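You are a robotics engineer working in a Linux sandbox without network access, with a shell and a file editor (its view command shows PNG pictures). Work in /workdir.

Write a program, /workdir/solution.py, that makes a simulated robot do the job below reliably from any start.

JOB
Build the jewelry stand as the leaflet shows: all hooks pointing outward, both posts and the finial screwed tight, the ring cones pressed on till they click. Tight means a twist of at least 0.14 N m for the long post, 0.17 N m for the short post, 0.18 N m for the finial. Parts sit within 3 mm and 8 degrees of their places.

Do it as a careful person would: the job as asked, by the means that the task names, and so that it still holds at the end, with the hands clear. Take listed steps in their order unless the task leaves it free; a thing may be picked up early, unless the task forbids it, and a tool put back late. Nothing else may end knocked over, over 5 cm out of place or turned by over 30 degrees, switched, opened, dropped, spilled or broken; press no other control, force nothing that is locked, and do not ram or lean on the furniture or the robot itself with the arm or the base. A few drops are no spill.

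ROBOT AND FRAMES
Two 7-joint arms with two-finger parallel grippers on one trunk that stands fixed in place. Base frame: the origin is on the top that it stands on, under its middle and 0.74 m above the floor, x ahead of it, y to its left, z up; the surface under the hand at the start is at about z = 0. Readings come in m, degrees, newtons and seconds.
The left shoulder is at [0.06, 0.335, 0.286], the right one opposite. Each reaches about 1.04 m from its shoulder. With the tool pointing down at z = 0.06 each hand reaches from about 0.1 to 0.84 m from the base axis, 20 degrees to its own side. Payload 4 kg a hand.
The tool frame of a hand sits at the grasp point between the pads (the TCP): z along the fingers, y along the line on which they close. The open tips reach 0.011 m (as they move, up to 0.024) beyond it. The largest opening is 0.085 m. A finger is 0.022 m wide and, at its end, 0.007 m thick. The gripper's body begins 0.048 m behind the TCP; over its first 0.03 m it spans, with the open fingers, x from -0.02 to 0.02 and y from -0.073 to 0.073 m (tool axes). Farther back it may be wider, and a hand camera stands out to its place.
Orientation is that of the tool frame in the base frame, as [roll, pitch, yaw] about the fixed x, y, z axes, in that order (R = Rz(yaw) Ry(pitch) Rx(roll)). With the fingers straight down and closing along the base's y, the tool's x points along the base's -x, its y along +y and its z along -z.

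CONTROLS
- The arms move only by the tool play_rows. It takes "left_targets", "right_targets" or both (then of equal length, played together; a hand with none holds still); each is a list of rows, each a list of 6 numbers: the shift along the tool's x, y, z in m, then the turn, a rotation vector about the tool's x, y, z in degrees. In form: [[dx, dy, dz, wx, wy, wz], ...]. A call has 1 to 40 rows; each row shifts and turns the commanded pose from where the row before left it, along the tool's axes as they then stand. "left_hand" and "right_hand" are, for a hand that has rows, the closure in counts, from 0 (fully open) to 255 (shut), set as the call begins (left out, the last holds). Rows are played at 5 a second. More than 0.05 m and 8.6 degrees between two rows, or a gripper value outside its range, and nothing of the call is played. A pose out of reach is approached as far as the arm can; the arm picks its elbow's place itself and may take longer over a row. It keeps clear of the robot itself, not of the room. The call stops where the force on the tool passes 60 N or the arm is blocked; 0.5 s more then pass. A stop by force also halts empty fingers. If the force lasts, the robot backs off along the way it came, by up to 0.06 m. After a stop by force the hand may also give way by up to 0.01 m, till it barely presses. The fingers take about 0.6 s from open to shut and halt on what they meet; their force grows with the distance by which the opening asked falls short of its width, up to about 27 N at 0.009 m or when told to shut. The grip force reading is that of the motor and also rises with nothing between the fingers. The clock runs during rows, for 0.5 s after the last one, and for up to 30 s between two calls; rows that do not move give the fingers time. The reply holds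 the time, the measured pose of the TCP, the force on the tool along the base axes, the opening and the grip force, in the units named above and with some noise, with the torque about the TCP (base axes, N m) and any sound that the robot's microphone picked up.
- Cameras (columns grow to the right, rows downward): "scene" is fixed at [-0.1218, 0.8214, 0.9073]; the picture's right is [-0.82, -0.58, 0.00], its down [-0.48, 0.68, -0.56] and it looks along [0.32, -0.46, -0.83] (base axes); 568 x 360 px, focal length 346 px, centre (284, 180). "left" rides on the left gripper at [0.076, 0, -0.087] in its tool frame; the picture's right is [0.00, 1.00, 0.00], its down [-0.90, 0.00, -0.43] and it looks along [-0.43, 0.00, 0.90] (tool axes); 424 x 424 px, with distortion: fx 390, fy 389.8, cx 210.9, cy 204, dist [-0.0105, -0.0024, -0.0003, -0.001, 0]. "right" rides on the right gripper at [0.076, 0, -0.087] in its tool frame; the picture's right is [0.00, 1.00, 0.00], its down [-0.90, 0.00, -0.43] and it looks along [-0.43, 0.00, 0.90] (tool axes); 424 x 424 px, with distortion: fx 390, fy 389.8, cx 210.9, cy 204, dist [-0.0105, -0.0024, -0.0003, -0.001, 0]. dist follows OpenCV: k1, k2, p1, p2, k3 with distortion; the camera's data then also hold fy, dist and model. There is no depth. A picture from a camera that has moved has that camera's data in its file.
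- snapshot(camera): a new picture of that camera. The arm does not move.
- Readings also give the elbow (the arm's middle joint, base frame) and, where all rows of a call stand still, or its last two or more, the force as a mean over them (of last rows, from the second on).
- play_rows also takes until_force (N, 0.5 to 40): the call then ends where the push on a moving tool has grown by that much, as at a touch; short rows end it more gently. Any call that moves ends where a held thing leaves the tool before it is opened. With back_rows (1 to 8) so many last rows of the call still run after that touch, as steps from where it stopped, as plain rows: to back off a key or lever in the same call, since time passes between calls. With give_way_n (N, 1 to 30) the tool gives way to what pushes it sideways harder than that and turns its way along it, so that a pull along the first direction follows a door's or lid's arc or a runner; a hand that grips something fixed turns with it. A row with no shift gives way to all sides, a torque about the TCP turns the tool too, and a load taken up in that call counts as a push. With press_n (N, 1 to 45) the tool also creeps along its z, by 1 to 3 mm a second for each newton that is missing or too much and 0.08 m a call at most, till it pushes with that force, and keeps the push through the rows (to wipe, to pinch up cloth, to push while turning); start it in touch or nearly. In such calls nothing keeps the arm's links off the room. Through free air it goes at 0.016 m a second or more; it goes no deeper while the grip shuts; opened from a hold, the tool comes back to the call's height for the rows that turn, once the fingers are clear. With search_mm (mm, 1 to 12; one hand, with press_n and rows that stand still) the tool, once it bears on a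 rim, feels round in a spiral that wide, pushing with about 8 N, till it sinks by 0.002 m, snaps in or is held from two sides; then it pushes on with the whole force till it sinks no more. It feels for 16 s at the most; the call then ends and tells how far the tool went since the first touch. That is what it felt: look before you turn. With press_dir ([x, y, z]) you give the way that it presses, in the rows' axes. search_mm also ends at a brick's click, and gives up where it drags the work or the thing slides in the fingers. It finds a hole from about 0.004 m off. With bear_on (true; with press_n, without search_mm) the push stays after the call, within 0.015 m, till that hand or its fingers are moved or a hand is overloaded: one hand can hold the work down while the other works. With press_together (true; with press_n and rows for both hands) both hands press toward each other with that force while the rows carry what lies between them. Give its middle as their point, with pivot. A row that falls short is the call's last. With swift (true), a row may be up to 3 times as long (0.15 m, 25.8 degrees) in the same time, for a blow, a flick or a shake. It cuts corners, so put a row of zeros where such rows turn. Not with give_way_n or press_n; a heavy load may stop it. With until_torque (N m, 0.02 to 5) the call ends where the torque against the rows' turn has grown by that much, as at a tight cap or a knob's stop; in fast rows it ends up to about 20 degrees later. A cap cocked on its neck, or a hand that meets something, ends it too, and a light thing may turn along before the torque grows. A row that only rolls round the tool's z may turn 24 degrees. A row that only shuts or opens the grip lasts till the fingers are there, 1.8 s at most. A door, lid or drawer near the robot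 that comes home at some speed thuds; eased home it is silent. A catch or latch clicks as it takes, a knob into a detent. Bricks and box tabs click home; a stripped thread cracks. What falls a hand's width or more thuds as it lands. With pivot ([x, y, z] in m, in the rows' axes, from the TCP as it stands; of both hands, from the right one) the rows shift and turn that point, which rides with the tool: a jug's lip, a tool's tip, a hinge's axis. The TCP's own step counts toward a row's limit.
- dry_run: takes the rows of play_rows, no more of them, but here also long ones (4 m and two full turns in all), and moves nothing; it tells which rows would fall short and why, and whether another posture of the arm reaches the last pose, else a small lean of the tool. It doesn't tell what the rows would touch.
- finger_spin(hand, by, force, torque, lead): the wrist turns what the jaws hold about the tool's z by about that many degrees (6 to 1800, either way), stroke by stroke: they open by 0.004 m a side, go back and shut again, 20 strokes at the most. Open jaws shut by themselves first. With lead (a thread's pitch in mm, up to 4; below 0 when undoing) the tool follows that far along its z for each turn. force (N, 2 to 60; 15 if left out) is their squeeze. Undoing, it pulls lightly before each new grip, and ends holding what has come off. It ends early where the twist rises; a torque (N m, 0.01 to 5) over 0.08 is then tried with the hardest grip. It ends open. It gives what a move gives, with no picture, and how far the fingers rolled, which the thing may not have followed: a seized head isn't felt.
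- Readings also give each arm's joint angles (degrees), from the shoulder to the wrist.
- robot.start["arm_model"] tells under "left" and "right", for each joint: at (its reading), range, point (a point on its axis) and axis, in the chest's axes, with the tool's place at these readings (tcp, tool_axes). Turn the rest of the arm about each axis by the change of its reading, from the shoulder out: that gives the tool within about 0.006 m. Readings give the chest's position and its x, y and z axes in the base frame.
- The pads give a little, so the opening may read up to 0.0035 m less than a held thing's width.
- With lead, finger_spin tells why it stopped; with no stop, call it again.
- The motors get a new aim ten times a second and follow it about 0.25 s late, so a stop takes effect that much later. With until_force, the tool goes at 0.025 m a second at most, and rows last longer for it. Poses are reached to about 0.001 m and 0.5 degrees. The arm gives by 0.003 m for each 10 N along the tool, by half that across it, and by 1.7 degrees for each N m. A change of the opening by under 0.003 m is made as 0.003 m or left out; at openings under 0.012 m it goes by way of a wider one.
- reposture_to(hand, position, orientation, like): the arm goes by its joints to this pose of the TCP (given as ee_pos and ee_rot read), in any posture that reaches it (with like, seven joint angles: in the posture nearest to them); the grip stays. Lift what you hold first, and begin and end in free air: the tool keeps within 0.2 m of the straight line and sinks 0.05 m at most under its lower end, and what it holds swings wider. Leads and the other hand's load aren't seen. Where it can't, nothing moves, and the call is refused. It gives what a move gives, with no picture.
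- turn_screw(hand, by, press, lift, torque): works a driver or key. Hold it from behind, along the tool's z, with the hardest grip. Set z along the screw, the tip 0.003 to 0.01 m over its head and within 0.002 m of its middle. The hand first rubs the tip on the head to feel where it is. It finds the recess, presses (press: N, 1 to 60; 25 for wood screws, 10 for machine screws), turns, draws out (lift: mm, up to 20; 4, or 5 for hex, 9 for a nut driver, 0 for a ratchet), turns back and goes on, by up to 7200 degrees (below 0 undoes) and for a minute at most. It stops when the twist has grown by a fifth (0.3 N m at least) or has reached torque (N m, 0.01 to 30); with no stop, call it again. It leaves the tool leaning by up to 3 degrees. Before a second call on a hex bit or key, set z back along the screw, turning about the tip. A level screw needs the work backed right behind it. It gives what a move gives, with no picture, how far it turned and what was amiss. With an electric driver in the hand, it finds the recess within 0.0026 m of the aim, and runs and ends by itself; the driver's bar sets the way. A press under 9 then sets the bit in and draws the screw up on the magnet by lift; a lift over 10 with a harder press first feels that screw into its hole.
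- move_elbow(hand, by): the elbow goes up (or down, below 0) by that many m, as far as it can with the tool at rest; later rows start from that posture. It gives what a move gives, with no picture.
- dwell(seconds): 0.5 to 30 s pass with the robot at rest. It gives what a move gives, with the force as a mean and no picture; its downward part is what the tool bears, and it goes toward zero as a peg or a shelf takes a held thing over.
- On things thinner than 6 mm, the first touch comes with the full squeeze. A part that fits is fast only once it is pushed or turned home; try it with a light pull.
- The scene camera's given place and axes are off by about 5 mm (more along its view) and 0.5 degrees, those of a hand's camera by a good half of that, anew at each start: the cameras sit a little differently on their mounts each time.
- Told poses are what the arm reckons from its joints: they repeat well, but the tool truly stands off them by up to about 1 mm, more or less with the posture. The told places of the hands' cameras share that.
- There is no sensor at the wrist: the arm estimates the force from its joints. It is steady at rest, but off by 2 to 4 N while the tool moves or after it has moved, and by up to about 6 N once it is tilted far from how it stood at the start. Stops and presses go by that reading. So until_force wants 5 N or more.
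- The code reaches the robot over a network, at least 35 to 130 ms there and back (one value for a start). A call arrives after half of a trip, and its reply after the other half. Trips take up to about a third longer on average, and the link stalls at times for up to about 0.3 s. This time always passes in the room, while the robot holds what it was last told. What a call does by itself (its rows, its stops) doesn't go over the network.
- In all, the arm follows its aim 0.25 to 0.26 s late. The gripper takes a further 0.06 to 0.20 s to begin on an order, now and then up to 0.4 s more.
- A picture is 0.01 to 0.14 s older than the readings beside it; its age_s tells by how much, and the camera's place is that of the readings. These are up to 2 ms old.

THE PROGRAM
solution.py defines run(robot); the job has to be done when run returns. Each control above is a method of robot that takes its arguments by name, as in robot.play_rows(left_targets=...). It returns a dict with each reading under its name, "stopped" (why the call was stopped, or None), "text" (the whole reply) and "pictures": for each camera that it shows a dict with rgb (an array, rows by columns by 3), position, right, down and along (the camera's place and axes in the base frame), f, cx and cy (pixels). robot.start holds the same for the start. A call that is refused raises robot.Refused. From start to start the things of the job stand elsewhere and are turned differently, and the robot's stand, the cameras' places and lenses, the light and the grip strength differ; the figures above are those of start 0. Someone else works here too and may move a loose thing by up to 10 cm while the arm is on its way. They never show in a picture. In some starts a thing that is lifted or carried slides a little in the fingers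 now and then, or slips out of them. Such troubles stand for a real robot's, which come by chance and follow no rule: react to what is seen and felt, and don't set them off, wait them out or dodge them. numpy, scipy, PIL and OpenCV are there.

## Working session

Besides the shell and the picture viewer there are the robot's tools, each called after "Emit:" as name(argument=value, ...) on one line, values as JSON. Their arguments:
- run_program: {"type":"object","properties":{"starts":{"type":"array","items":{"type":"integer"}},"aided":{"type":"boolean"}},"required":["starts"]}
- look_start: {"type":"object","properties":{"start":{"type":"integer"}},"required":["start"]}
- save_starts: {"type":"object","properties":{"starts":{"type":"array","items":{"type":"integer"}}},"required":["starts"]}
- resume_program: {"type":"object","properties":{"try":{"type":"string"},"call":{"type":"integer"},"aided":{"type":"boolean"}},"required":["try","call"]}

Start 0 reads:
time: 0.0
left_ee_pos: [0.4043, 0.4797, 0.3052]
left_ee_rot: [180.0, 0.1, 180.0]
left_ft_force: [0.0, 0.0, 0.0]
left_ft_torque: [0.0, 0.0, 0.0]
left_gripper_width: 0.0853
left_finger_force: 0.1
left_joint angles: [3.0, 10.4, 32.2, 96.7, -5.8, 74.5, -149.7]
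left_elbow: [0.1389, 0.332, 0.6989]
right_ee_pos: [0.3712, 0.059, 0.3122]
right_ee_rot: [180.0, 0.0, -179.9]
right_ft_force: [0.0, 0.0, 0.0]
right_ft_torque: [0.0, 0.0, 0.0]
right_gripper_width: 0.0853
right_finger_force: 0.0
right_joint angles: [51.0, 26.3, -0.2, 71.2, 0.1, 82.5, 128.8]
right_elbow: [0.1821, -0.1881, 0.6631]
chest position: [-0.0, 0.0, 0.2859]
chest axes: [[1.0, 0.0004, 0.0], [-0.0004, 1.0, 0.0], [0.0, 0.0, 1.0]]
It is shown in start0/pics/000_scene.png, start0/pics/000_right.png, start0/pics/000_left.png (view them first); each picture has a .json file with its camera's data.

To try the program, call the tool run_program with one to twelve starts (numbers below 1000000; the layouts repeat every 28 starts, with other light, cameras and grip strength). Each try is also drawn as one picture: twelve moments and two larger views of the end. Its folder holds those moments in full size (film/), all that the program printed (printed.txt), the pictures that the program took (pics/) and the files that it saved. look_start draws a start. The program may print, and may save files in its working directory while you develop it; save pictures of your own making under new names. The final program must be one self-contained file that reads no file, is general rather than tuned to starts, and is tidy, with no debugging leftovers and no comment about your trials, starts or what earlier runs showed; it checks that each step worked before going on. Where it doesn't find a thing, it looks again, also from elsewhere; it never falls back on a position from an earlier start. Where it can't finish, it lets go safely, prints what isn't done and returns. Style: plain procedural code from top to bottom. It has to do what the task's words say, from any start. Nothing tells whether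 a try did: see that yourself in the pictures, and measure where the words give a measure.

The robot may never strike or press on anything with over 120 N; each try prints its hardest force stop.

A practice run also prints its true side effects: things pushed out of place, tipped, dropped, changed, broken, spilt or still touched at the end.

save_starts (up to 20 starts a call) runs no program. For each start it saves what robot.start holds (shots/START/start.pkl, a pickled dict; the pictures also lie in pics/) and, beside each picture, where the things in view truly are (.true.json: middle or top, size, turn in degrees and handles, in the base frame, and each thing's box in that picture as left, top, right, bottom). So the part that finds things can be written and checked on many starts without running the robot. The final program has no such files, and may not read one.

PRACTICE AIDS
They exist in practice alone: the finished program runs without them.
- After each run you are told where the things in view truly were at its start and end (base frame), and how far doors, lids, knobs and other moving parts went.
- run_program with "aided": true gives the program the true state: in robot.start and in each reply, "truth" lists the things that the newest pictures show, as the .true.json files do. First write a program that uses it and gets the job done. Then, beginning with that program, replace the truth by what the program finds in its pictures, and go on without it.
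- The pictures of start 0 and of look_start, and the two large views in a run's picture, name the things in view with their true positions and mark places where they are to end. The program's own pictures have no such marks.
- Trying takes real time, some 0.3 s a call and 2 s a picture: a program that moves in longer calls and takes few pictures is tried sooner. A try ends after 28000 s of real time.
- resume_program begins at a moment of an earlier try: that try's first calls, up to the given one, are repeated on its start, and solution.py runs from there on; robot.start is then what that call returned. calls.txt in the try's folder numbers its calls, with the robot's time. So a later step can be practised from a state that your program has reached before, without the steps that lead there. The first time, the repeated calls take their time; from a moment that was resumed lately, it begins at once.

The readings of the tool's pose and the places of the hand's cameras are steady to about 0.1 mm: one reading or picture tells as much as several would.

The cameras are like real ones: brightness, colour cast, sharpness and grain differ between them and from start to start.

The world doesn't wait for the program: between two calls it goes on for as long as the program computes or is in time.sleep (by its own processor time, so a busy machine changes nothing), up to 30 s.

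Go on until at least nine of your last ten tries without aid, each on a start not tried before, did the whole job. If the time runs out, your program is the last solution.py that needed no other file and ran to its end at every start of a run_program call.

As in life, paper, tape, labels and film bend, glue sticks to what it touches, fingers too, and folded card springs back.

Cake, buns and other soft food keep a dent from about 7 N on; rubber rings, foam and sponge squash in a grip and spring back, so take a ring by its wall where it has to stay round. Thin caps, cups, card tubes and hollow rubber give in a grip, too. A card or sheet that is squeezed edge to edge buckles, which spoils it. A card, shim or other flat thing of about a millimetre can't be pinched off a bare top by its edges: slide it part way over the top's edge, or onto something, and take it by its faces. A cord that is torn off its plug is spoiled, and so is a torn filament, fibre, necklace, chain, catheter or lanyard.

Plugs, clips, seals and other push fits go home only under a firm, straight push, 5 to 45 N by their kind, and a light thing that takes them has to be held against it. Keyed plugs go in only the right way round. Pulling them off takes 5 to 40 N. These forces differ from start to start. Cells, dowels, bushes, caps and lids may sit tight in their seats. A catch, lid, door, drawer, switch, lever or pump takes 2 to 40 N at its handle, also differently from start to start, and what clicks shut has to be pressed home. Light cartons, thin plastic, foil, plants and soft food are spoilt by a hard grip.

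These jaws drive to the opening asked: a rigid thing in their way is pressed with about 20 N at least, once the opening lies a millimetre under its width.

```bash
cd /workdir; ls -laR . | head -50; cat start0/pics/*.json; nproc; free -g
```

```text
.:
total 16
drwxr-xr-x  4 agent agent 4096 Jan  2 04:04 .
drwxr-xr-x 22 root  root  4096 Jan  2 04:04 ..
drwxr-xr-x  2 agent agent 4096 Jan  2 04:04 pics
drwxr-xr-x  3 agent agent 4096 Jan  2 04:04 start0

./pics:
total 8
drwxr-xr-x 2 agent agent 4096 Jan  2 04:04 .
drwxr-xr-x 4 agent agent 4096 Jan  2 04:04 ..

./start0:
total 12
drwxr-xr-x 3 agent agent 4096 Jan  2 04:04 .
drwxr-xr-x 4 agent agent 4096 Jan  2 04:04 ..
drwxr-xr-x 2 agent agent 4096 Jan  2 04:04 pics

./start0/pics:
total 804
drwxr-xr-x 2 agent agent   4096 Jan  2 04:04 .
drwxr-xr-x 3 agent agent   4096 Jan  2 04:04 ..
-rw-r--r-- 1 agent agent    274 Jan  1  1970 000_left.json
-rw-r--r-- 1 agent agent 224190 Jan  1  1970 000_left.png
-rw-r--r-- 1 agent agent    275 Jan  1  1970 000_right.json
-rw-r--r-- 1 agent agent 229708 Jan  1  1970 000_right.png
-rw-r--r-- 1 agent agent    198 Jan  1  1970 000_scene.json
-rw-r--r-- 1 agent agent 341491 Jan  1  1970 000_scene.png
{"position": [0.329, 0.4785, 0.3922], "right": [0.0004, 1.0, 0.0005], "down": [0.9017, -0.0005, 0.4324], "along": [0.4324, 0.0002, -0.9017], "f": 390.0, "cx": 210.9, "cy": 204.0, "fy": 389.8, "dist": [-0.0105, -0.0024, -0.0003, -0.001, 0], "model": "radial", "age_s": 0.013}{"position": [0.2951, 0.0607, 0.3993], "right": [-0.0008, 1.0, 0.0002], "down": [0.9026, 0.0007, 0.4305], "along": [0.4305, 0.0005, -0.9026], "f": 390.0, "cx": 210.9, "cy": 204.0, "fy": 389.8, "dist": [-0.0105, -0.0024, -0.0003, -0.001, 0], "model": "radial", "age_s": 0.045}{"position": [-0.1218, 0.8214, 0.9073], "right": [-0.816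, -0.578, 0.0], "down": [-0.4786, 0.6756, -0.5608], "along": [0.3242, -0.4577, -0.8279], "f": 346.5, "cx": 284.0, "cy": 180.0, "age_s": 0.021}2
               total        used        free      shared  buff/cache   available
Mem:               3           0           3           0           0           3
Swap:              0           0           0
```

View /workdir/start0/pics/000_scene.png

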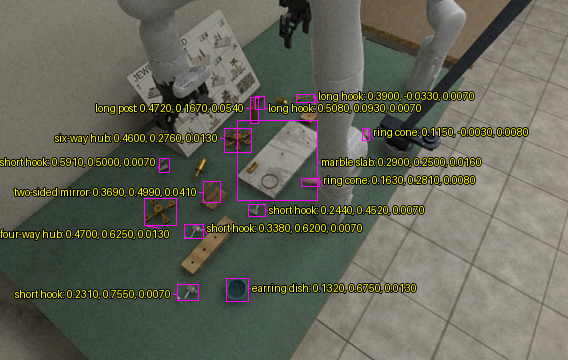

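View /workdir/start0/pics/000_right.png

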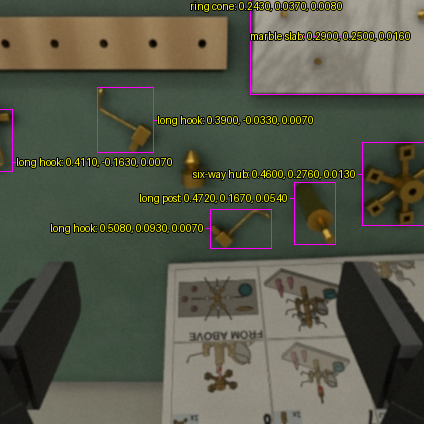

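View /workdir/start0/pics/000_left.png

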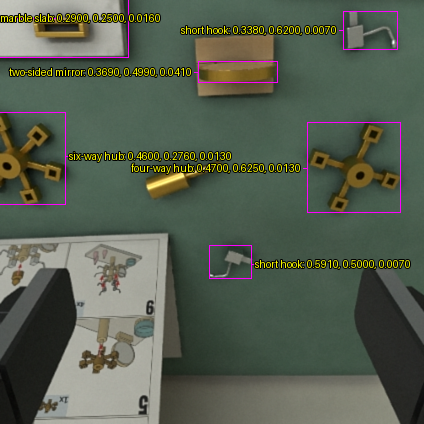

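Emit:
save_starts(starts=[0,1,2,3,4,5,6,7,8,9,10,11,12,13])

```text
shots/0: start.pkl, pics/000_scene.true.json, pics/000_right.true.json, pics/000_left.true.json
shots/1: start.pkl, pics/000_scene.true.json, pics/000_right.true.json, pics/000_left.true.json
shots/2: start.pkl, pics/000_scene.true.json, pics/000_right.true.json, pics/000_left.true.json
shots/3: start.pkl, pics/000_scene.true.json, pics/000_right.true.json, pics/000_left.true.json
shots/4: start.pkl, pics/000_scene.true.json, pics/000_right.true.json, pics/000_left.true.json
shots/5: start.pkl, pics/000_scene.true.json, pics/000_right.true.json, pics/000_left.true.json
shots/6: start.pkl, pics/000_scene.true.json, pics/000_right.true.json, pics/000_left.true.json
shots/7: start.pkl, pics/000_scene.true.json, pics/000_right.true.json, pics/000_left.true.json
shots/8: start.pkl, pics/000_scene.true.json, pics/000_right.true.json, pics/000_left.true.json
shots/9: start.pkl, pics/000_scene.true.json, pics/000_right.true.json, pics/000_left.true.json
shots/10: start.pkl, pics/000_scene.true.json, pics/000_right.true.json, pics/000_left.true.json
shots/11: start.pkl, pics/000_scene.true.json, pics/000_right.true.json, pics/000_left.true.json
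shots/12: start.pkl, pics/000_scene.true.json, pics/000_right.true.json, pics/000_left.true.json
shots/13: start.pkl, pics/000_scene.true.json, pics/000_right.true.json, pics/000_left.true.json
```

Emit:
look_start(start=1)

```text
time: 0.0
left_ee_pos: [0.4656, 0.5358, 0.2953]
left_ee_rot: [-180.0, 0.0, 180.0]
left_ft_force: [0.0, 0.0, 0.0]
left_ft_torque: [0.0, 0.0, 0.0]
left_gripper_width: 0.0852
left_finger_force: 0.1
left_joint angles: [-0.7, 23.2, 39.5, 84.0, -14.8, 78.1, -139.0]
left_elbow: [0.2289, 0.3391, 0.671]
right_ee_pos: [0.4513, 0.0875, 0.2646]
right_ee_rot: [-180.0, 0.0, -180.0]
right_ft_force: [0.0, 0.0, 0.0]
right_ft_torque: [0.0, 0.0, 0.0]
right_gripper_width: 0.0852
right_finger_force: 0.1
right_joint angles: [46.4, 38.3, -0.6, 59.4, 0.4, 82.3, 133.1]
right_elbow: [0.2439, -0.1451, 0.6161]
chest position: [-0.0, 0.0002, 0.2859]
chest axes: [[1.0, 0.0, 0.0], [0.0, 1.0, 0.0], [0.0, 0.0, 1.0]]
pictures: runs/002_start1/pics/000_scene.png, runs/002_start1/pics/000_right.png, runs/002_start1/pics/000_left.png
```

```bash
cd /workdir; ls shots/0 shots/0/pics; cat shots/0/pics/000_scene.true.json; echo; cat shots/0/pics/000_right.true.json; python3 -c "
import pickle
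d=pickle.load(open('shots/0/start.pkl','rb'))
for k,v in d.items():
    if k!='pictures': print(k, v)
print({k:list(v) for k,v in d['pictures'].items()})
"; python3 -V; pip list 2>/dev/null
```

```text
shots/0:
pics
start.pkl

shots/0/pics:
000_left.json
000_left.png
000_left.true.json
000_right.json
000_right.png
000_right.true.json
000_scene.json
000_scene.png
000_scene.true.json
{"time_s": 0.0, "things": [{"name": "marble slab", "centre": [0.29, 0.25, 0.016], "size": [0.3, 0.14, 0.032], "yaw": -90.0, "tilt": 0, "foot_top_z": [0.0, 0.032], "box": [237, 120, 317, 200]}, {"name": "earring dish", "centre": [0.132, 0.675, 0.013], "size": [0.054, 0.054, 0.026], "yaw": -169.0, "tilt": 0, "foot_top_z": [0.0, 0.026], "box": [226, 278, 248, 301]}, {"name": "two-sided mirror", "centre": [0.369, 0.499, 0.041], "size": [0.064, 0.008, 0.082], "yaw": -87.0, "tilt": 0, "foot_top_z": [0.0, 0.082], "box": [203, 181, 220, 202]}, {"name": "six-way hub", "centre": [0.46, 0.276, 0.013], "size": [0.095, 0.09, 0.026], "yaw": -48.0, "tilt": 0, "foot_top_z": [0.0, 0.026], "box": [224, 128, 251, 152]}, {"name": "long hook", "centre": [0.39, -0.033, 0.007], "size": [0.066, 0.014, 0.037], "yaw": -126.0, "tilt": 90, "foot_top_z": [0.0, 0.014], "box": [296, 94, 314, 102]}, {"name": "long hook", "centre": [0.508, 0.093, 0.007], "size": [0.066, 0.014, 0.037], "yaw": 133.0, "tilt": 90, "foot_top_z": [0.0, 0.014], "box": [255, 96, 264, 109]}, {"name": "long hook", "centre": [0.411, -0.163, 0.007], "size": [0.066, 0.014, 0.037], "yaw": 1.0, "tilt": 90, "foot_top_z": [0.0, 0.014]}, {"name": "four-way hub", "centre": [0.47, 0.625, 0.013], "size": [0.095, 0.095, 0.026], "yaw": 163.0, "tilt": 0, "foot_top_z": [0.0, 0.026], "box": [144, 198, 176, 225]}, {"name": "short hook", "centre": [0.338, 0.62, 0.007],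 "size": [0.046, 0.014, 0.037], "yaw": 101.0, "tilt": 90, "foot_top_z": [0.0, 0.014], "box": [184, 224, 203, 238]}, {"name": "short hook", "centre": [0.231, 0.755, 0.007], "size": [0.046, 0.014, 0.037], "yaw": 95.0, "tilt": 90, "foot_top_z": [0.0, 0.014], "box": [177, 284, 198, 300]}, {"name": "short hook", "centre": [0.244, 0.452, 0.007], "size": [0.046, 0.014, 0.037], "yaw": -80.0, "tilt": 90, "foot_top_z": [0.0, 0.014], "box": [248, 204, 265, 216]}, {"name": "short hook", "centre": [0.591, 0.5, 0.007], "size": [0.046, 0.014, 0.037], "yaw": -21.0, "tilt": 90, "foot_top_z": [0.0, 0.014], "box": [159, 158, 169, 172]}, {"name": "ring cone", "centre": [0.243, 0.037, 0.008], "size": [0.024, 0.024, 0.058], "yaw": -134.0, "tilt": 101, "foot_top_z": [-0.009, 0.025]}, {"name": "ring cone", "centre": [0.163, 0.281, 0.008], "size": [0.024, 0.024, 0.058], "yaw": 9.0, "tilt": 101, "foot_top_z": [-0.009, 0.026], "box": [301, 178, 319, 186]}, {"name": "ring cone", "centre": [0.115, -0.003, 0.008], "size": [0.024, 0.024, 0.058], "yaw": -116.0, "tilt": 100, "foot_top_z": [-0.011, 0.027], "box": [362, 128, 369, 140]}, {"name": "long post", "centre": [0.472, 0.167, 0.054], "size": [0.025, 0.025, 0.108], "yaw": -111.0, "tilt": 0, "foot_top_z": [0.0, 0.108], "box": [250, 97, 258, 123]}]}
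{"time_s": 0.0, "things": [{"name": "marble slab", "centre": [0.29, 0.25, 0.016], "size": [0.3, 0.14, 0.032], "yaw": -90.0, "tilt": 0, "foot_top_z": [0.0, 0.032], "box": [250, -18, 433, 94]}, {"name": "earring dish", "centre": [0.132, 0.675, 0.013], "size": [0.054, 0.054, 0.026], "yaw": -169.0, "tilt": 0, "foot_top_z": [0.0, 0.026]}, {"name": "two-sided mirror", "centre": [0.369, 0.499, 0.041], "size": [0.064, 0.008, 0.082], "yaw": -87.0, "tilt": 0, "foot_top_z": [0.0, 0.082]}, {"name": "six-way hub", "centre": [0.46, 0.276, 0.013], "size": [0.095, 0.09, 0.026], "yaw": -48.0, "tilt": 0, "foot_top_z": [0.0, 0.026], "box": [362, 142, 433, 225]}, {"name": "long hook", "centre": [0.39, -0.033, 0.007], "size": [0.066, 0.014, 0.037], "yaw": -126.0, "tilt": 90, "foot_top_z": [0.0, 0.014], "box": [97, 87, 153, 152]}, {"name": "long hook", "centre": [0.508, 0.093, 0.007], "size": [0.066, 0.014, 0.037], "yaw": 133.0, "tilt": 90, "foot_top_z": [0.0, 0.014], "box": [210, 209, 271, 248]}, {"name": "long hook", "centre": [0.411, -0.163, 0.007], "size": [0.066, 0.014, 0.037], "yaw": 1.0, "tilt": 90, "foot_top_z": [0.0, 0.014], "box": [-12, 109, 12, 171]}, {"name": "four-way hub", "centre": [0.47, 0.625, 0.013], "size": [0.095, 0.095, 0.026], "yaw": 163.0, "tilt": 0, "foot_top_z": [0.0, 0.026]}, {"name": "short hook", "centre": [0.338, 0.62, 0.007], "size": [0.046, 0.014, 0.037], "yaw": 101.0, "tilt": 90, "foot_top_z": [0.0, 0.014]}, {"name": "short hook", "centre": [0.231, 0.755, 0.007], "size": [0.046, 0.014, 0.037], "yaw": 95.0, "tilt": 90, "foot_top_z": [0.0, 0.014]}, {"name": "short hook", "centre": [0.244, 0.452, 0.007], "size": [0.046, 0.014, 0.037], "yaw": -80.0, "tilt": 90, "foot_top_z": [0.0, 0.014]}, {"name": "short hook", "centre": [0.591, 0.5, 0.007], "size": [0.046, 0.014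, 0.037], "yaw": -21.0, "tilt": 90, "foot_top_z": [0.0, 0.014]}, {"name": "ring cone", "centre": [0.243, 0.037, 0.008], "size": [0.024, 0.024, 0.058], "yaw": -134.0, "tilt": 101, "foot_top_z": [-0.009, 0.025], "box": [190, -18, 209, -9]}, {"name": "ring cone", "centre": [0.163, 0.281, 0.008], "size": [0.024, 0.024, 0.058], "yaw": 9.0, "tilt": 101, "foot_top_z": [-0.009, 0.026]}, {"name": "ring cone", "centre": [0.115, -0.003, 0.008], "size": [0.024, 0.024, 0.058], "yaw": -116.0, "tilt": 100, "foot_top_z": [-0.011, 0.027]}, {"name": "long post", "centre": [0.472, 0.167, 0.054], "size": [0.025, 0.025, 0.108], "yaw": -111.0, "tilt": 0, "foot_top_z": [0.0, 0.108], "box": [294, 182, 335, 244]}]}stopped None
text time: 0.0
left_ee_pos: [0.4043, 0.4797, 0.3052]
left_ee_rot: [180.0, 0.1, 180.0]
left_ft_force: [0.0, 0.0, 0.0]
left_ft_torque: [0.0, 0.0, 0.0]
left_gripper_width: 0.0853
left_finger_force: 0.1
left_joint angles: [3.0, 10.4, 32.2, 96.7, -5.8, 74.5, -149.7]
left_elbow: [0.1389, 0.332, 0.6989]
right_ee_pos: [0.3712, 0.059, 0.3122]
right_ee_rot: [180.0, 0.0, -179.9]
right_ft_force: [0.0, 0.0, 0.0]
right_ft_torque: [0.0, 0.0, 0.0]
right_gripper_width: 0.0853
right_finger_force: 0.0
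right_joint angles: [51.0, 26.3, -0.2, 71.2, 0.1, 82.5, 128.8]
right_elbow: [0.1821, -0.1881, 0.6631]
chest position: [-0.0, 0.0, 0.2859]
chest axes: [[1.0, 0.0004, 0.0], [-0.0004, 1.0, 0.0], [0.0, 0.0, 1.0]]
time 0.0
left_ee_pos [0.4043, 0.4797, 0.3052]
left_ee_rot [180.0, 0.1, 180.0]
left_ft_force [0.0, 0.0, 0.0]
left_ft_torque [0.0, 0.0, 0.0]
left_gripper_width 0.0853
left_finger_force 0.1
left_joint angles [3.0, 10.4, 32.2, 96.7, -5.8, 74.5, -149.7]
left_elbow [0.1389, 0.332, 0.6989]
right_ee_pos [0.3712, 0.059, 0.3122]
right_ee_rot [180.0, 0.0, -179.9]
right_ft_force [0.0, 0.0, 0.0]
right_ft_torque [0.0, 0.0, 0.0]
right_gripper_width 0.0853
right_finger_force 0.0
right_joint angles [51.0, 26.3, -0.2, 71.2, 0.1, 82.5, 128.8]
right_elbow [0.1821, -0.1881, 0.6631]
chest position [-0.0, 0.0, 0.2859]
chest axes [[1.0, 0.0004, 0.0], [-0.0004, 1.0, 0.0], [0.0, 0.0, 1.0]]
arm_model {'left': {'at': [2.97, 10.37, 32.19, 96.73, -5.76, 74.47, -149.66], 'range': [[-175.0, 175.0], [-126.0, 126.0], [-175.0, 175.0], [2.0, 145.0], [-175.0, 175.0], [-117.0, 117.0], [-175.0, 175.0]], 'point': [[0.06, 0.33, -0.1283], [0.0603, 0.3354, 0.0], [0.0984, 0.3398, 0.207], [0.1393, 0.3322, 0.4133], [0.3158, 0.4281, 0.3571], [0.404, 0.4795, 0.3289], [0.4043, 0.4793, 0.1614]], 'axis': [[0.0, 0.0, -1.0], [0.0518, 0.9987, 0.0], [0.1798, -0.0093, 0.9837], [-0.4795, 0.8723, 0.0959], [0.8319, 0.4867, -0.2666], [-0.5051, 0.863, -0.0008], [0.0014, -0.0001, -1.0]], 'slides': [False, False, False, False, False, False, False], 'tcp': [0.4045, 0.4793, 0.0194], 'tool_axes': [[-1.0, 0.0, -0.0014], [0.0, 1.0, -0.0001], [0.0014, -0.0001, -1.0]]}, 'right': {'at': [51.03, 26.33, -0.21, 71.18, 0.08, 82.51, 128.83], 'range': [[-175.0, 175.0], [-126.0, 126.0], [-175.0, 175.0], [2.0, 145.0], [-175.0, 175.0], [-117.0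, 117.0], [-175.0, 175.0]], 'point': [[0.06, -0.33, -0.1283], [0.0642, -0.3334, 0.0], [0.1278, -0.2648, 0.1886], [0.1815, -0.1883, 0.3771], [0.306, -0.0232, 0.3499], [0.3716, 0.0588, 0.336], [0.3714, 0.0589, 0.1686]], 'axis': [[0.0, 0.0, 1.0], [-0.7775, 0.6289, 0.0], [-0.279, -0.3449, -0.8962], [-0.7796, 0.6263, 0.0016], [-0.6207, -0.773, 0.1308], [-0.7797, 0.6262, 0.0003], [0.0005, 0.0002, 1.0]], 'slides': [False, False, False, False, False, False, False], 'tcp': [0.3713, 0.0589, 0.0265], 'tool_axes': [[-1.0, -0.0011, 0.0005], [-0.0011, 1.0, -0.0002], [-0.0005, -0.0002, -1.0]]}}
{'scene': ['position', 'right', 'down', 'along', 'f', 'cx', 'cy', 'age_s', 'rgb'], 'right': ['position', 'right', 'down', 'along', 'f', 'cx', 'cy', 'fy', 'dist', 'model', 'age_s', 'rgb'], 'left': ['position', 'right', 'down', 'along', 'f', 'cx', 'cy', 'fy', 'dist', 'model', 'age_s', 'rgb']}
Python 3.13.15
```

View /workdir/runs/002_start1/pics/000_scene.png

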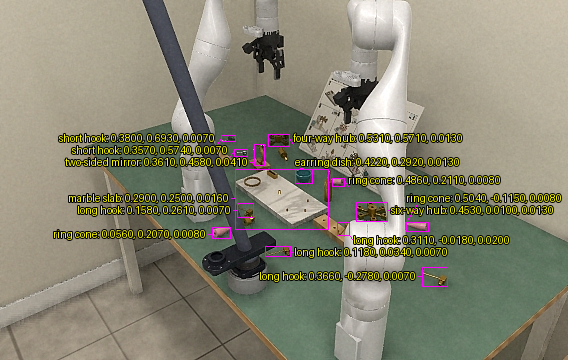

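Emit:
save_starts(starts=[14,15,16,17,18,19,20,21,22,23,24,25,26,27])

```text
shots/14: start.pkl, pics/000_scene.true.json, pics/000_right.true.json, pics/000_left.true.json
shots/15: start.pkl, pics/000_scene.true.json, pics/000_right.true.json, pics/000_left.true.json
shots/16: start.pkl, pics/000_scene.true.json, pics/000_right.true.json, pics/000_left.true.json
shots/17: start.pkl, pics/000_scene.true.json, pics/000_right.true.json, pics/000_left.true.json
shots/18: start.pkl, pics/000_scene.true.json, pics/000_right.true.json, pics/000_left.true.json
shots/19: start.pkl, pics/000_scene.true.json, pics/000_right.true.json, pics/000_left.true.json
shots/20: start.pkl, pics/000_scene.true.json, pics/000_right.true.json, pics/000_left.true.json
shots/21: start.pkl, pics/000_scene.true.json, pics/000_right.true.json, pics/000_left.true.json
shots/22: start.pkl, pics/000_scene.true.json, pics/000_right.true.json, pics/000_left.true.json
shots/23: start.pkl, pics/000_scene.true.json, pics/000_right.true.json, pics/000_left.true.json
shots/24: start.pkl, pics/000_scene.true.json, pics/000_right.true.json, pics/000_left.true.json
shots/25: start.pkl, pics/000_scene.true.json, pics/000_right.true.json, pics/000_left.true.json
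shots/26: start.pkl, pics/000_scene.true.json, pics/000_right.true.json, pics/000_left.true.json
shots/27: start.pkl, pics/000_scene.true.json, pics/000_right.true.json, pics/000_left.true.json
```

```bash
cd /workdir; mkdir -p tmp; python3 -c "
import pickle, numpy as np, cv2
for g in range(2):
    ims=[]
    for s in range(g*6,g*6+6):
        d=pickle.load(open(f'shots/{s}/start.pkl','rb'))
        im=np.array(d['pictures']['scene']['rgb'])
        print(s, im.shape, d['pictures']['scene']['position'], d['pictures']['scene']['f'], d['pictures']['left']['rgb'].shape, d['pictures']['left']['f'], d['left_ee_pos'], d['right_ee_pos'])
        ims.append(cv2.resize(im,(852,540),interpolation=cv2.INTER_CUBIC))
    M=np.vstack([np.hstack(ims[i*2:i*2+2]) for i in range(3)])
    cv2.imwrite(f'tmp/sc{g}.png',M[...,::-1])
"; python3 -c "
import cv2, scipy, numpy, PIL; print(cv2.__version__, scipy.__version__, numpy.__version__)
import importlib
for m in ['torch','sklearn','skimage','matplotlib','numba','mujoco','jax']:
    print(m, importlib.util.find_spec(m) is not None)
"; which gcc g++ cc
```

```text
0 (360, 568, 3) [-0.1218  0.8214  0.9073] 346.5 (424, 424, 3) 390.0 [0.4043, 0.4797, 0.3052] [0.3712, 0.059, 0.3122]
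1 (360, 568, 3) [-0.4912 -0.7947  0.848 ] 494.5 (424, 424, 3) 390.0 [0.4656, 0.5358, 0.2953] [0.4513, 0.0875, 0.2646]
2 (360, 568, 3) [ 0.1044 -0.8985  0.7954] 362.6 (424, 424, 3) 390.0 [0.374, -0.0449, 0.2406] [0.454, -0.4694, 0.2801]
3 (360, 568, 3) [-0.4929 -0.907   0.8518] 494.5 (424, 424, 3) 390.0 [0.4591, 0.0233, 0.2466] [0.4883, -0.47, 0.3131]
4 (360, 568, 3) [0.0372 0.9049 0.819 ] 312.9 (424, 424, 3) 390.0 [0.4278, 0.598, 0.292] [0.3742, 0.0399, 0.3381]
5 (360, 568, 3) [-0.2334 -0.4601  0.9986] 443.3 (424, 424, 3) 390.0 [0.4456, 0.1127, 0.3182] [0.4822, -0.2512, 0.2605]
6 (360, 568, 3) [-0.322  -0.6373  1.2374] 494.5 (424, 424, 3) 390.0 [0.5387, 0.0746, 0.2975] [0.4413, -0.3171, 0.3119]
7 (360, 568, 3) [-0.6207 -0.8773  1.4465] 494.5 (424, 424, 3) 390.0 [0.4724, 0.2678, 0.2517] [0.4338, -0.153, 0.2653]
8 (360, 568, 3) [-0.0516  0.2621  1.0239] 286.2 (424, 424, 3) 390.0 [0.5406, -0.0523, 0.3035] [0.42, -0.5975, 0.3356]
9 (360, 568, 3) [-0.0896 -1.0498  1.1863] 437.1 (424, 424, 3) 390.0 [0.5407, -0.0528, 0.2844] [0.4365, -0.6351, 0.2495]
10 (360, 568, 3) [-0.144   0.5162  0.9778] 352.3 (424, 424, 3) 390.0 [0.5379, 0.0765, 0.2908] [0.3602, -0.2853, 0.3319]
11 (360, 568, 3) [-0.0441 -0.0261  1.1781] 420.0 (424, 424, 3) 390.0 [0.4492, 0.0955, 0.2467] [0.4758, -0.2639, 0.3313]
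4.12.0 1.16.1 2.3.5
torch False
sklearn False
skimage False
matplotlib False
numba False
mujoco True
jax Falsewhich: no gcc in (/usr/local/sbin:/usr/local/bin:/usr/sbin:/usr/bin:/sbin:/bin)
which: no g++ in (/usr/local/sbin:/usr/local/bin:/usr/sbin:/usr/bin:/sbin:/bin)
which: no cc in (/usr/local/sbin:/usr/local/bin:/usr/sbin:/usr/bin:/sbin:/bin)
```

View /workdir/tmp/sc0.png

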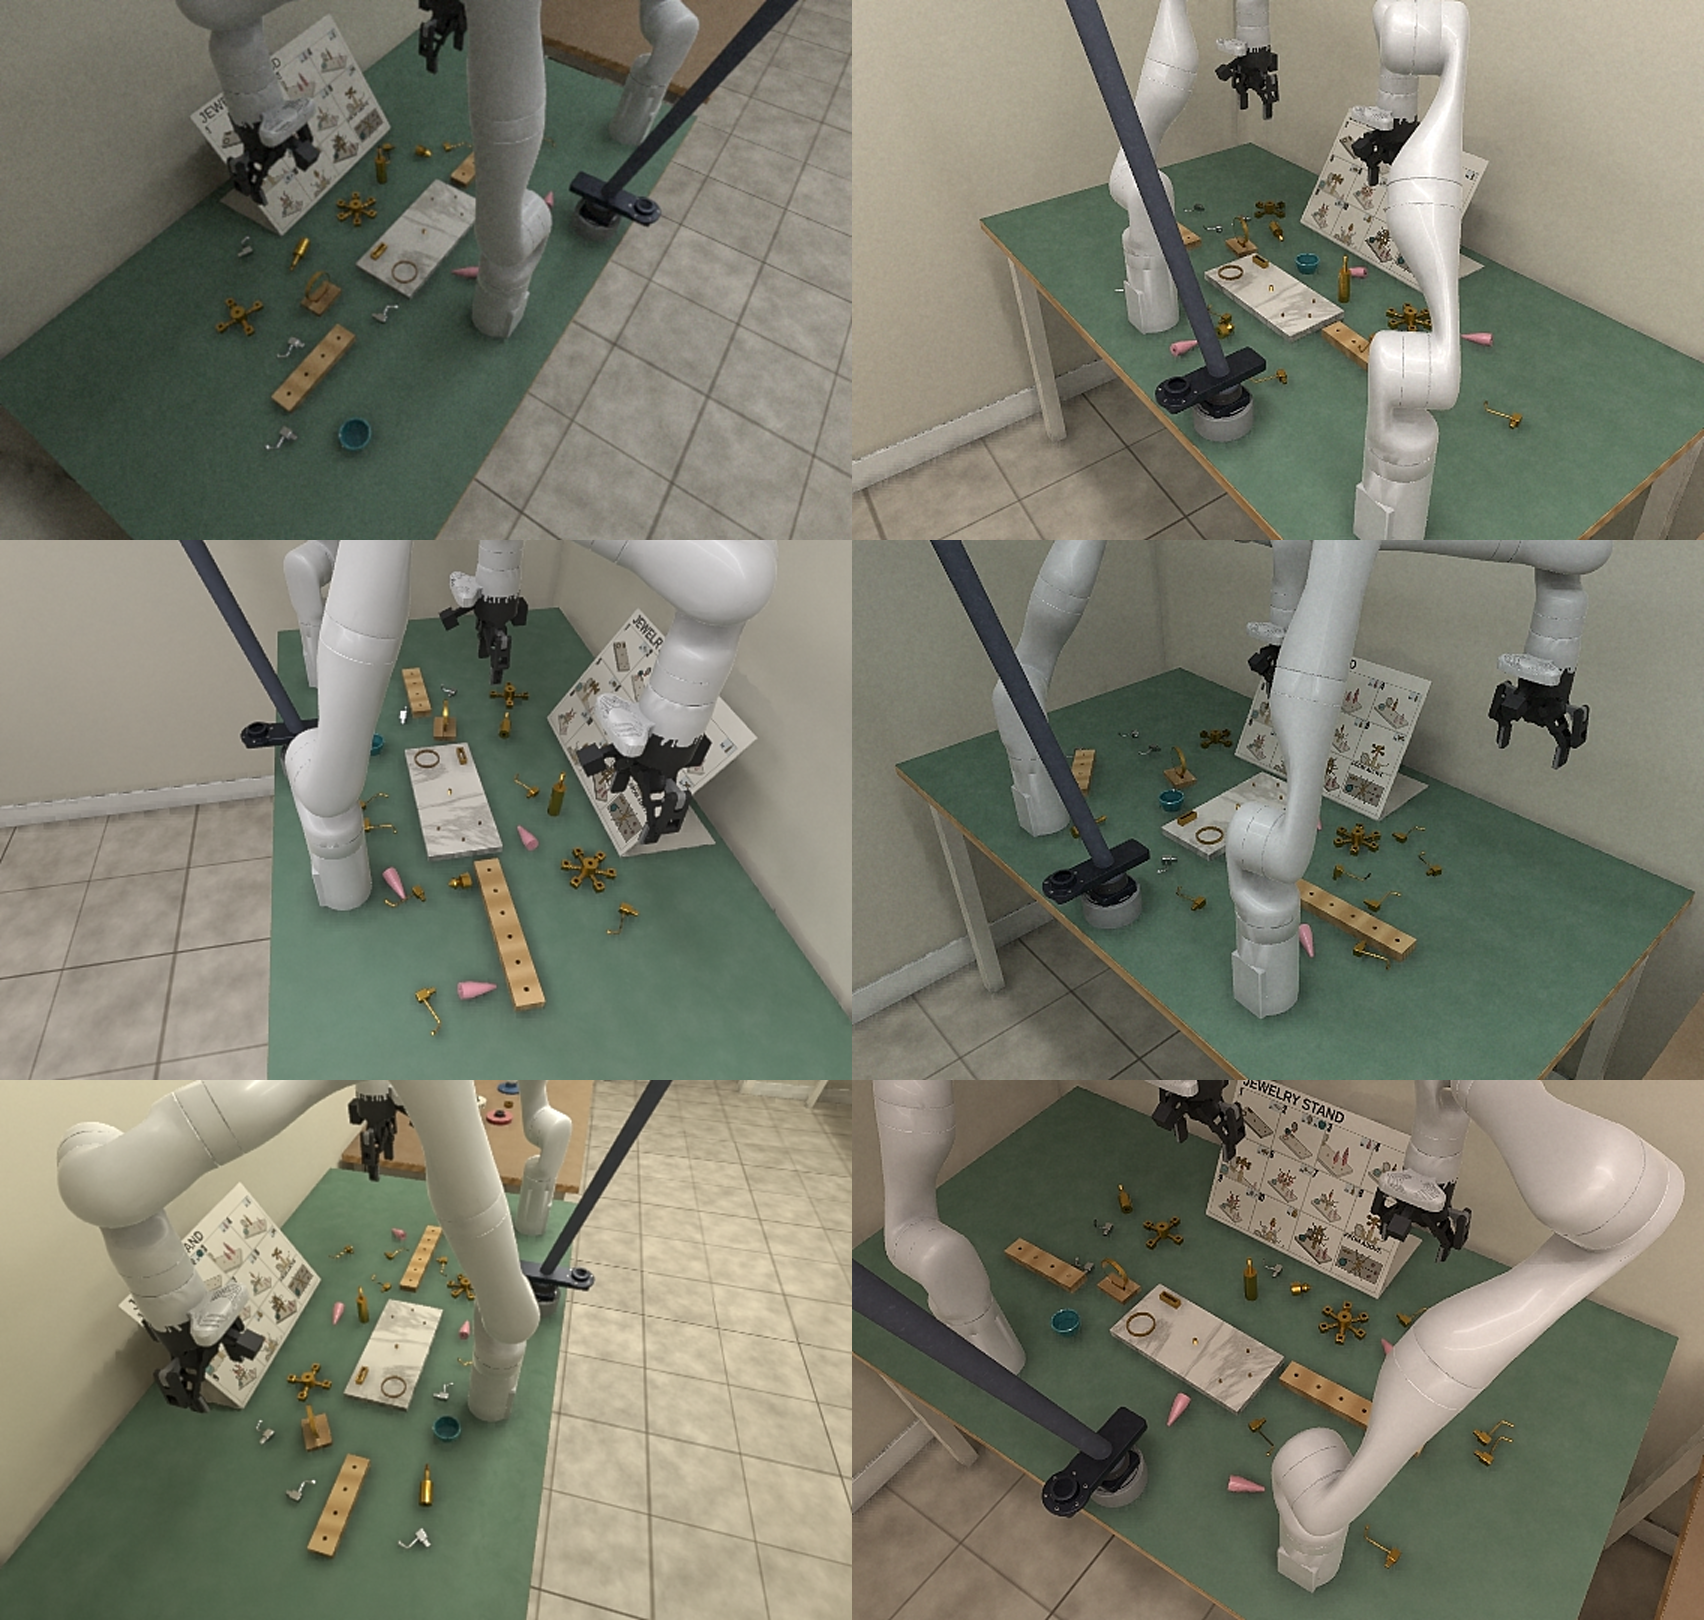

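```bash
cd /workdir; python3 -c "
import json,pickle
for s in range(28):
    T={}
    for c in ['scene','left','right']:
        for t in json.load(open(f'shots/{s}/pics/000_{c}.true.json'))['things']:
            T[(t['name'],tuple(t['centre']))]=t
    d=pickle.load(open(f'shots/{s}/start.pkl','rb'))
    from collections import Counter
    sl=[t for t in T.values() if t['name']=='marble slab'][0]
    print(s, sl['centre'], sl['yaw'], d['left_ee_pos'][:2], d['right_ee_pos'][:2], d['chest position'], dict(Counter(k[0] for k in T)))
"
```

```text
0 [0.29, 0.25, 0.016] -90.0 [0.4043, 0.4797] [0.3712, 0.059] [-0.0, 0.0, 0.2859] {'marble slab': 1, 'earring dish': 1, 'two-sided mirror': 1, 'six-way hub': 1, 'long hook': 3, 'four-way hub': 1, 'short hook': 4, 'ring cone': 3, 'long post': 1}
1 [0.29, 0.25, 0.016] -90.0 [0.4656, 0.5358] [0.4513, 0.0875] [-0.0, 0.0002, 0.2859] {'marble slab': 1, 'earring dish': 1, 'two-sided mirror': 1, 'six-way hub': 1, 'long hook': 5, 'four-way hub': 1, 'short hook': 3, 'ring cone': 3}
2 [0.285, -0.148, 0.016] -90.0 [0.374, -0.0449] [0.454, -0.4694] [-0.0, -0.0001, 0.2857] {'marble slab': 1, 'earring dish': 1, 'two-sided mirror': 1, 'six-way hub': 1, 'long hook': 6, 'four-way hub': 1, 'short hook': 1, 'ring cone': 3, 'long post': 1}
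3 [0.356, 0.068, 0.016] 4.0 [0.4591, 0.0233] [0.4883, -0.47] [-0.0, 0.0001, 0.2859] {'marble slab': 1, 'earring dish': 1, 'two-sided mirror': 1, 'six-way hub': 1, 'long hook': 6, 'four-way hub': 1, 'short hook': 3, 'ring cone': 2}
4 [0.29, 0.25, 0.016] -90.0 [0.4278, 0.598] [0.3742, 0.0399] [0.0001, 0.0001, 0.2858] {'marble slab': 1, 'earring dish': 1, 'two-sided mirror': 1, 'six-way hub': 1, 'long hook': 4, 'four-way hub': 1, 'short hook': 4, 'ring cone': 3}
5 [0.277, 0.046, 0.016] -93.0 [0.4456, 0.1127] [0.4822, -0.2512] [-0.0002, -0.0, 0.2857] {'marble slab': 1, 'earring dish': 1, 'two-sided mirror': 1, 'six-way hub': 1, 'long hook': 6, 'four-way hub': 1, 'short hook': 3, 'ring cone': 2}
6 [0.29, 0.05, 0.016] -90.0 [0.5387, 0.0746] [0.4413, -0.3171] [0.0002, 0.0002, 0.2856] {'marble slab': 1, 'earring dish': 1, 'two-sided mirror': 1, 'six-way hub': 1, 'long hook': 5, 'four-way hub': 1, 'short hook': 4, 'ring cone': 2}
7 [0.24, 0.1, 0.016] -90.0 [0.4724, 0.2678] [0.4338, -0.153] [-0.0, 0.0002, 0.2859] {'marble slab': 1, 'earring dish': 1, 'two-sided mirror': 1, 'six-way hub': 1, 'long hook': 6, 'four-way hub': 1, 'short hook': 3, 'ring cone': 1, 'long post': 1}
8 [0.29, -0.25, 0.016] -90.0 [0.5406, -0.0523] [0.42, -0.5975] [-0.0001, -0.0, 0.2857] {'marble slab': 1, 'earring dish': 1, 'two-sided mirror': 1, 'six-way hub': 1, 'long hook': 3, 'four-way hub': 1, 'short hook': 3, 'ring cone': 3, 'long post': 1, 'short post': 1}
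9 [0.29, -0.15, 0.016] -90.0 [0.5407, -0.0528] [0.4365, -0.6351] [0.0, 0.0001, 0.2858] {'marble slab': 1, 'earring dish': 1, 'six-way hub': 1, 'long hook': 6, 'four-way hub': 1, 'short hook': 1, 'ring cone': 3, 'long post': 1, 'short post': 1}
10 [0.24, 0.0, 0.016] -90.0 [0.5379, 0.0765] [0.3602, -0.2853] [-0.0001, -0.0, 0.2858] {'marble slab': 1, 'earring dish': 1, 'two-sided mirror': 1, 'six-way hub': 1, 'long hook': 6, 'four-way hub': 1, 'short hook': 3, 'ring cone': 2}
11 [0.31, -0.055, 0.016] -90.0 [0.4492, 0.0955] [0.4758, -0.2639] [-0.0, 0.0001, 0.2859] {'marble slab': 1, 'earring dish': 1, 'two-sided mirror': 1, 'six-way hub': 1, 'long hook': 5, 'four-way hub': 1, 'short hook': 4, 'ring cone': 2}
12 [0.29, 0.35, 0.016] -90.0 [0.4047, 0.5002] [0.3715, 0.0597] [0.0001, 0.0, 0.2858] {'marble slab': 1, 'earring dish': 1, 'two-sided mirror': 1, 'six-way hub': 1, 'long hook': 6, 'four-way hub': 1, 'short hook': 3, 'ring cone': 2}
13 [0.382, 0.254, 0.016] -135.0 [0.4633, 0.5926] [0.3737, 0.0425] [0.0001, -0.0001, 0.2858] {'marble slab': 1, 'earring dish': 1, 'two-sided mirror': 1, 'six-way hub': 1, 'long hook': 6, 'four-way hub': 1, 'short hook': 4, 'ring cone': 1}
14 [0.304, -0.148, 0.016] -89.0 [0.3745, -0.0407] [0.4605, -0.5264] [-0.0001, -0.0, 0.2857] {'marble slab': 1, 'earring dish': 1, 'two-sided mirror': 1, 'six-way hub': 1, 'long hook': 5, 'short hook': 4, 'ring cone': 2, 'long post': 1}
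15 [0.289, 0.26, 0.016] -90.0 [0.4833, 0.5773] [0.3699, 0.0705] [-0.0001, 0.0, 0.2857] {'marble slab': 1, 'earring dish': 1, 'two-sided mirror': 1, 'six-way hub': 1, 'long hook': 6, 'four-way hub': 1, 'short hook': 3, 'ring cone': 2}
16 [0.29, -0.05, 0.016] -90.0 [0.3747, -0.0318] [0.3717, -0.5776] [0.0001, 0.0001, 0.2859] {'marble slab': 1, 'earring dish': 1, 'two-sided mirror': 1, 'six-way hub': 1, 'long hook': 5, 'four-way hub': 1, 'short hook': 4, 'ring cone': 2}
17 [0.29, 0.35, 0.016] -90.0 [0.4274, 0.5116] [0.3752, 0.0263] [0.0, -0.0, 0.2857] {'marble slab': 1, 'two-sided mirror': 1, 'six-way hub': 1, 'long hook': 4, 'four-way hub': 1, 'short hook': 3, 'ring cone': 3, 'long post': 1, 'short post': 1}
18 [0.311, -0.243, 0.016] -88.0 [0.3717, -0.0601] [0.4661, -0.5609] [-0.0001, 0.0002, 0.2858] {'marble slab': 1, 'earring dish': 1, 'two-sided mirror': 1, 'six-way hub': 1, 'long hook': 6, 'four-way hub': 1, 'short hook': 3, 'ring cone': 2}
19 [0.24, 0.1, 0.016] -90.0 [0.4665, 0.2786] [0.4274, -0.1699] [-0.0, -0.0, 0.2859] {'marble slab': 1, 'earring dish': 1, 'two-sided mirror': 1, 'six-way hub': 1, 'long hook': 6, 'four-way hub': 1, 'short hook': 3, 'ring cone': 2}
20 [0.299, -0.149, 0.016] -89.0 [0.4525, -0.0835] [0.4586, -0.5147] [0.0, -0.0001, 0.2856] {'marble slab': 1, 'earring dish': 1, 'two-sided mirror': 1, 'six-way hub': 1, 'long hook': 6, 'four-way hub': 1, 'short hook': 3, 'ring cone': 2}
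21 [0.214, -0.065, 0.016] 94.0 [0.5401, -0.0614] [0.5113, -0.5447] [0.0001, -0.0001, 0.2858] {'marble slab': 1, 'earring dish': 1, 'two-sided mirror': 1, 'six-way hub': 1, 'long hook': 6, 'four-way hub': 1, 'short hook': 4, 'ring cone': 1}
22 [0.29, 0.05, 0.016] -90.0 [0.4134, 0.2019] [0.4784, -0.2584] [0.0, 0.0002, 0.2858] {'marble slab': 1, 'earring dish': 1, 'two-sided mirror': 1, 'six-way hub': 1, 'long hook': 5, 'four-way hub': 1, 'short hook': 2, 'ring cone': 3, 'long post': 1}
23 [0.254, 0.061, 0.016] 90.0 [0.368, 0.0746] [0.4743, -0.2657] [0.0001, -0.0001, 0.2857] {'marble slab': 1, 'earring dish': 1, 'two-sided mirror': 1, 'six-way hub': 1, 'long hook': 5, 'four-way hub': 1, 'short hook': 3, 'ring cone': 3}
24 [0.29, -0.35, 0.016] -90.0 [0.5428, -0.0339] [0.3833, -0.4573] [0.0001, -0.0, 0.2858] {'marble slab': 1, 'earring dish': 1, 'two-sided mirror': 1, 'six-way hub': 1, 'long hook': 6, 'four-way hub': 1, 'short hook': 2, 'ring cone': 3}
25 [0.279, -0.053, 0.016] -91.0 [0.5414, -0.0472] [0.4774, -0.5815] [-0.0, 0.0001, 0.2857] {'marble slab': 1, 'earring dish': 1, 'two-sided mirror': 1, 'six-way hub': 1, 'long hook': 6, 'four-way hub': 1, 'short hook': 3, 'ring cone': 2}
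26 [0.248, -0.248, 0.016] -94.0 [0.3719, -0.0567] [0.4285, -0.5452] [-0.0002, 0.0001, 0.2858] {'marble slab': 1, 'earring dish': 1, 'two-sided mirror': 1, 'six-way hub': 1, 'long hook': 6, 'four-way hub': 1, 'short hook': 2, 'ring cone': 3}
27 [0.29, -0.05, 0.016] -90.0 [0.4471, 0.1077] [0.4405, -0.3186] [0.0002, 0.0001, 0.2857] {'marble slab': 1, 'earring dish': 1, 'two-sided mirror': 1, 'six-way hub': 1, 'long hook': 6, 'four-way hub': 1, 'short hook': 3, 'ring cone': 2}
```

```bash
cd /workdir; cat > base0.py <<'EOF'
import numpy as np, cv2, pickle, time
from scipy.spatial.transform import Rotation as Rot
S={}
def upd(r):
    S['r']=r; return r
def pose(h):
    r=S['r']; return np.array(r[h+'_ee_pos']), Rot.from_euler('xyz',r[h+'_ee_rot'],degrees=True).as_matrix()
def rows_to(p0,R0,p1,R1,step=0.045,ang=8):
    rv=Rot.from_matrix(R0.T@R1).as_rotvec()
    n=int(max(1,np.ceil(np.linalg.norm(p1-p0)/step),np.ceil(np.degrees(np.linalg.norm(rv))/ang)))
    rows=[];R=R0
    for i in range(n):
        rows.append(list(R.T@(p1-p0)/n)+list(np.degrees(rv/n))); R=R@Rot.from_rotvec(rv/n).as_matrix()
    return rows
def go(h,p,R=None,grip=None,step=0.045,ang=8,**kw):
    p0,R0=pose(h)
    if R is None:R=R0
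    rows=rows_to(p0,R0,np.array(p,float),R,step,ang)
    for i in range(0,len(rows),40):
        a={h+'_targets':[[float(x) for x in r] for r in rows[i:i+40]]}
        if grip is not None:a[h+'_hand']=int(grip)
        r=upd(S['robot'].play_rows(**a,**kw))
    return r
def Rz(d):return Rot.from_euler('z',d,degrees=True).as_matrix()
def Ry(d):return Rot.from_euler('y',d,degrees=True).as_matrix()
def Rx(d):return Rot.from_euler('x',d,degrees=True).as_matrix()
DOWN=np.diag([-1.,1,-1])
CAMP=np.array([0.076,0,-0.087])
def look(h,target,dist,yaw,pitch):
    # pitch: camera view angle from straight down
    R=Rz(yaw)@Ry(-(pitch-25.5))@DOWN
    al=R@np.array([-0.43,0,0.903])
    c=np.array(target)-dist*al
    return go(h,c-R@CAMP,R)
def snap(c,name):
    r=S['robot'].snapshot(camera=c)
    pickle.dump(r,open(name+'.pkl','wb'))
    cv2.imwrite(name+'.png',np.array(r['pictures'][c]['rgb'])[...,::-1])
    return r
EOF
cat base0.py > solution.py; cat >> solution.py <<'EOF'
def run(robot):
    S['robot']=robot; upd(robot.start)
    go('left',[0.35,0.65,0.35])
    r=look('right',[0.66,0.22,0.13],0.42,0,55); print(r['text'], list(r.keys()), list(r['pictures']))
    snap('right','all')
    k=0
    for z,x in [(0.2,0.71),(0.12,0.66),(0.05,0.61)]:
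        for y in [0.35,0.265,0.18,0.095]:
            r=look('right',[x,y,z],0.19,0,55); print(r['stopped'],r['right_ee_pos'])
            snap('right',f'l{k}');k+=1
EOF
```

```text
(no output)
```

Emit:
run_program(starts=[0], aided=true)

```text
start 0: the program ran to its end; ended at 27 s after 27 calls; force stops 0; side effects: none; picture: runs/004_start0/film.png
truly, at the start (base frame, m): marble slab middle [0.29, 0.25, 0.016], turned -90.0 degrees; earring dish middle [0.132, 0.675, 0.013], turned -169.0 degrees; two-sided mirror middle [0.369, 0.499, 0.041], turned -87.0 degrees; six-way hub middle [0.46, 0.276, 0.013], turned -48.0 degrees; long hook middle [0.39, -0.033, 0.007], turned -126.0 degrees; long hook middle [0.508, 0.093, 0.007], turned 133.0 degrees; long hook middle [0.411, -0.163, 0.007], turned 1.0 degrees; four-way hub middle [0.47, 0.625, 0.013], turned 163.0 degrees; short hook middle [0.338, 0.62, 0.007], turned 101.0 degrees; short hook middle [0.231, 0.755, 0.007], turned 95.0 degrees; short hook middle [0.244, 0.452, 0.007], turned -80.0 degrees; short hook middle [0.591, 0.5, 0.007], turned -21.0 degrees; ring cone middle [0.243, 0.037, 0.008], turned -134.0 degrees; ring cone middle [0.163, 0.281, 0.008], turned 9.0 degrees; ring cone middle [0.115, -0.003, 0.008], turned -116.0 degrees; long post middle [0.472, 0.167, 0.054], turned -111.0 degrees
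truly, at the end (base frame, m): marble slab middle [0.29, 0.25, 0.016], turned -90.0 degrees; earring dish middle [0.132, 0.675, 0.013], turned -169.0 degrees; two-sided mirror middle [0.369, 0.499, 0.041], turned -87.0 degrees; six-way hub middle [0.46, 0.276, 0.013], turned -48.0 degrees; long hook middle [0.508, 0.093, 0.007], turned 133.0 degrees; long hook middle [0.222, -0.179, 0.007], turned -167.0 degrees; four-way hub middle [0.47, 0.625, 0.013], turned 163.0 degrees; short hook middle [0.338, 0.62, 0.007], turned 101.0 degrees; short hook middle [0.231, 0.755, 0.007], turned 95.0 degrees; short hook middle [0.244, 0.452, 0.007], turned -80.0 degrees; short hook middle [0.591, 0.5, 0.007], turned -21.0 degrees; ring cone middle [0.163, 0.281, 0.008], turned 9.0 degrees; ring cone middle [0.115, -0.003, 0.008], turned -116.0 degrees; long post middle [0.472, 0.167, 0.054], turned -111.0 degrees; short post middle [0.476, 0.451, 0.013], turned 111.0 degrees; finial middle [0.437, 0.041, 0.014], turned -176.0 degrees
time: 4.0
left_ee_pos: [0.351, 0.649, 0.3501]
left_ee_rot: [180.0, 0.1, 180.0]
left_ft_force: [0.9, -0.1, -0.2]
left_ft_torque: [0.23, 0.24, -0.09]
left_gripper_width: 0.0853
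left_finger_force: 0.1
left_joint angles: [-20.2, 18.2, 39.6, 80.1, -11.6, 85.7, -120.8]
left_elbow: [0.1849, 0.3831, 0.6839]
right_ee_pos: [0.4251, 0.2195, 0.3328]
right_ee_rot: [-179.8, 29.5, -179.9]
right_ft_force: [-1.5, -0.2, -1.0]
right_ft_torque: [-0.08, -0.49, -0.33]
right_gripper_width: 0.0853
right_finger_force: 0.1
right_joint angles: [71.2, 40.8, 6.2, 49.5, 23.4, 78.7, 110.8]
right_elbow: [0.154, -0.0709, 0.604]
right joints allow a turn about the tool's z of: [310.0, -70.0]
chest position: [-0.0, 0.0, 0.2859]
chest axes: [[1.0, 0.0001, 0.0], [-0.0001, 1.0, 0.0], [0.0, 0.0, 1.0]] ['stopped', 'text', 'time', 'left_ee_pos', 'left_ee_rot', 'left_ft_force', 'left_ft_torque', 'left_gripper_width', 'left_finger_force', 'left_joint angles', 'left_elbow', 'right_ee_pos', 'right_ee_rot', 'right_ft_force', 'right_ft_torque', 'right_gripper_width', 'right_finger_force', 'right_joint angles', 'right_elbow', "right joints allow a turn about the tool's z of", 'chest position', 'chest axes', 'truth', 'pictures'] []
None [0.5216, 0.2718, 0.3076]
None [0.5328, 0.2697, 0.3039]
None [0.6622, 0.1802, 0.2691]
None [0.664, 0.0959, 0.2713]
None [0.6353, 0.2357, 0.2262]
None [0.6123, 0.2631, 0.1899]
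None [0.6143, 0.1801, 0.1914]
None [0.6135, 0.0958, 0.1909]
None [0.5731, 0.3008, 0.1336]
None [0.5635, 0.2654, 0.1227]
None [0.5627, 0.1788, 0.1188]
None [0.5633, 0.0949, 0.1212]
```

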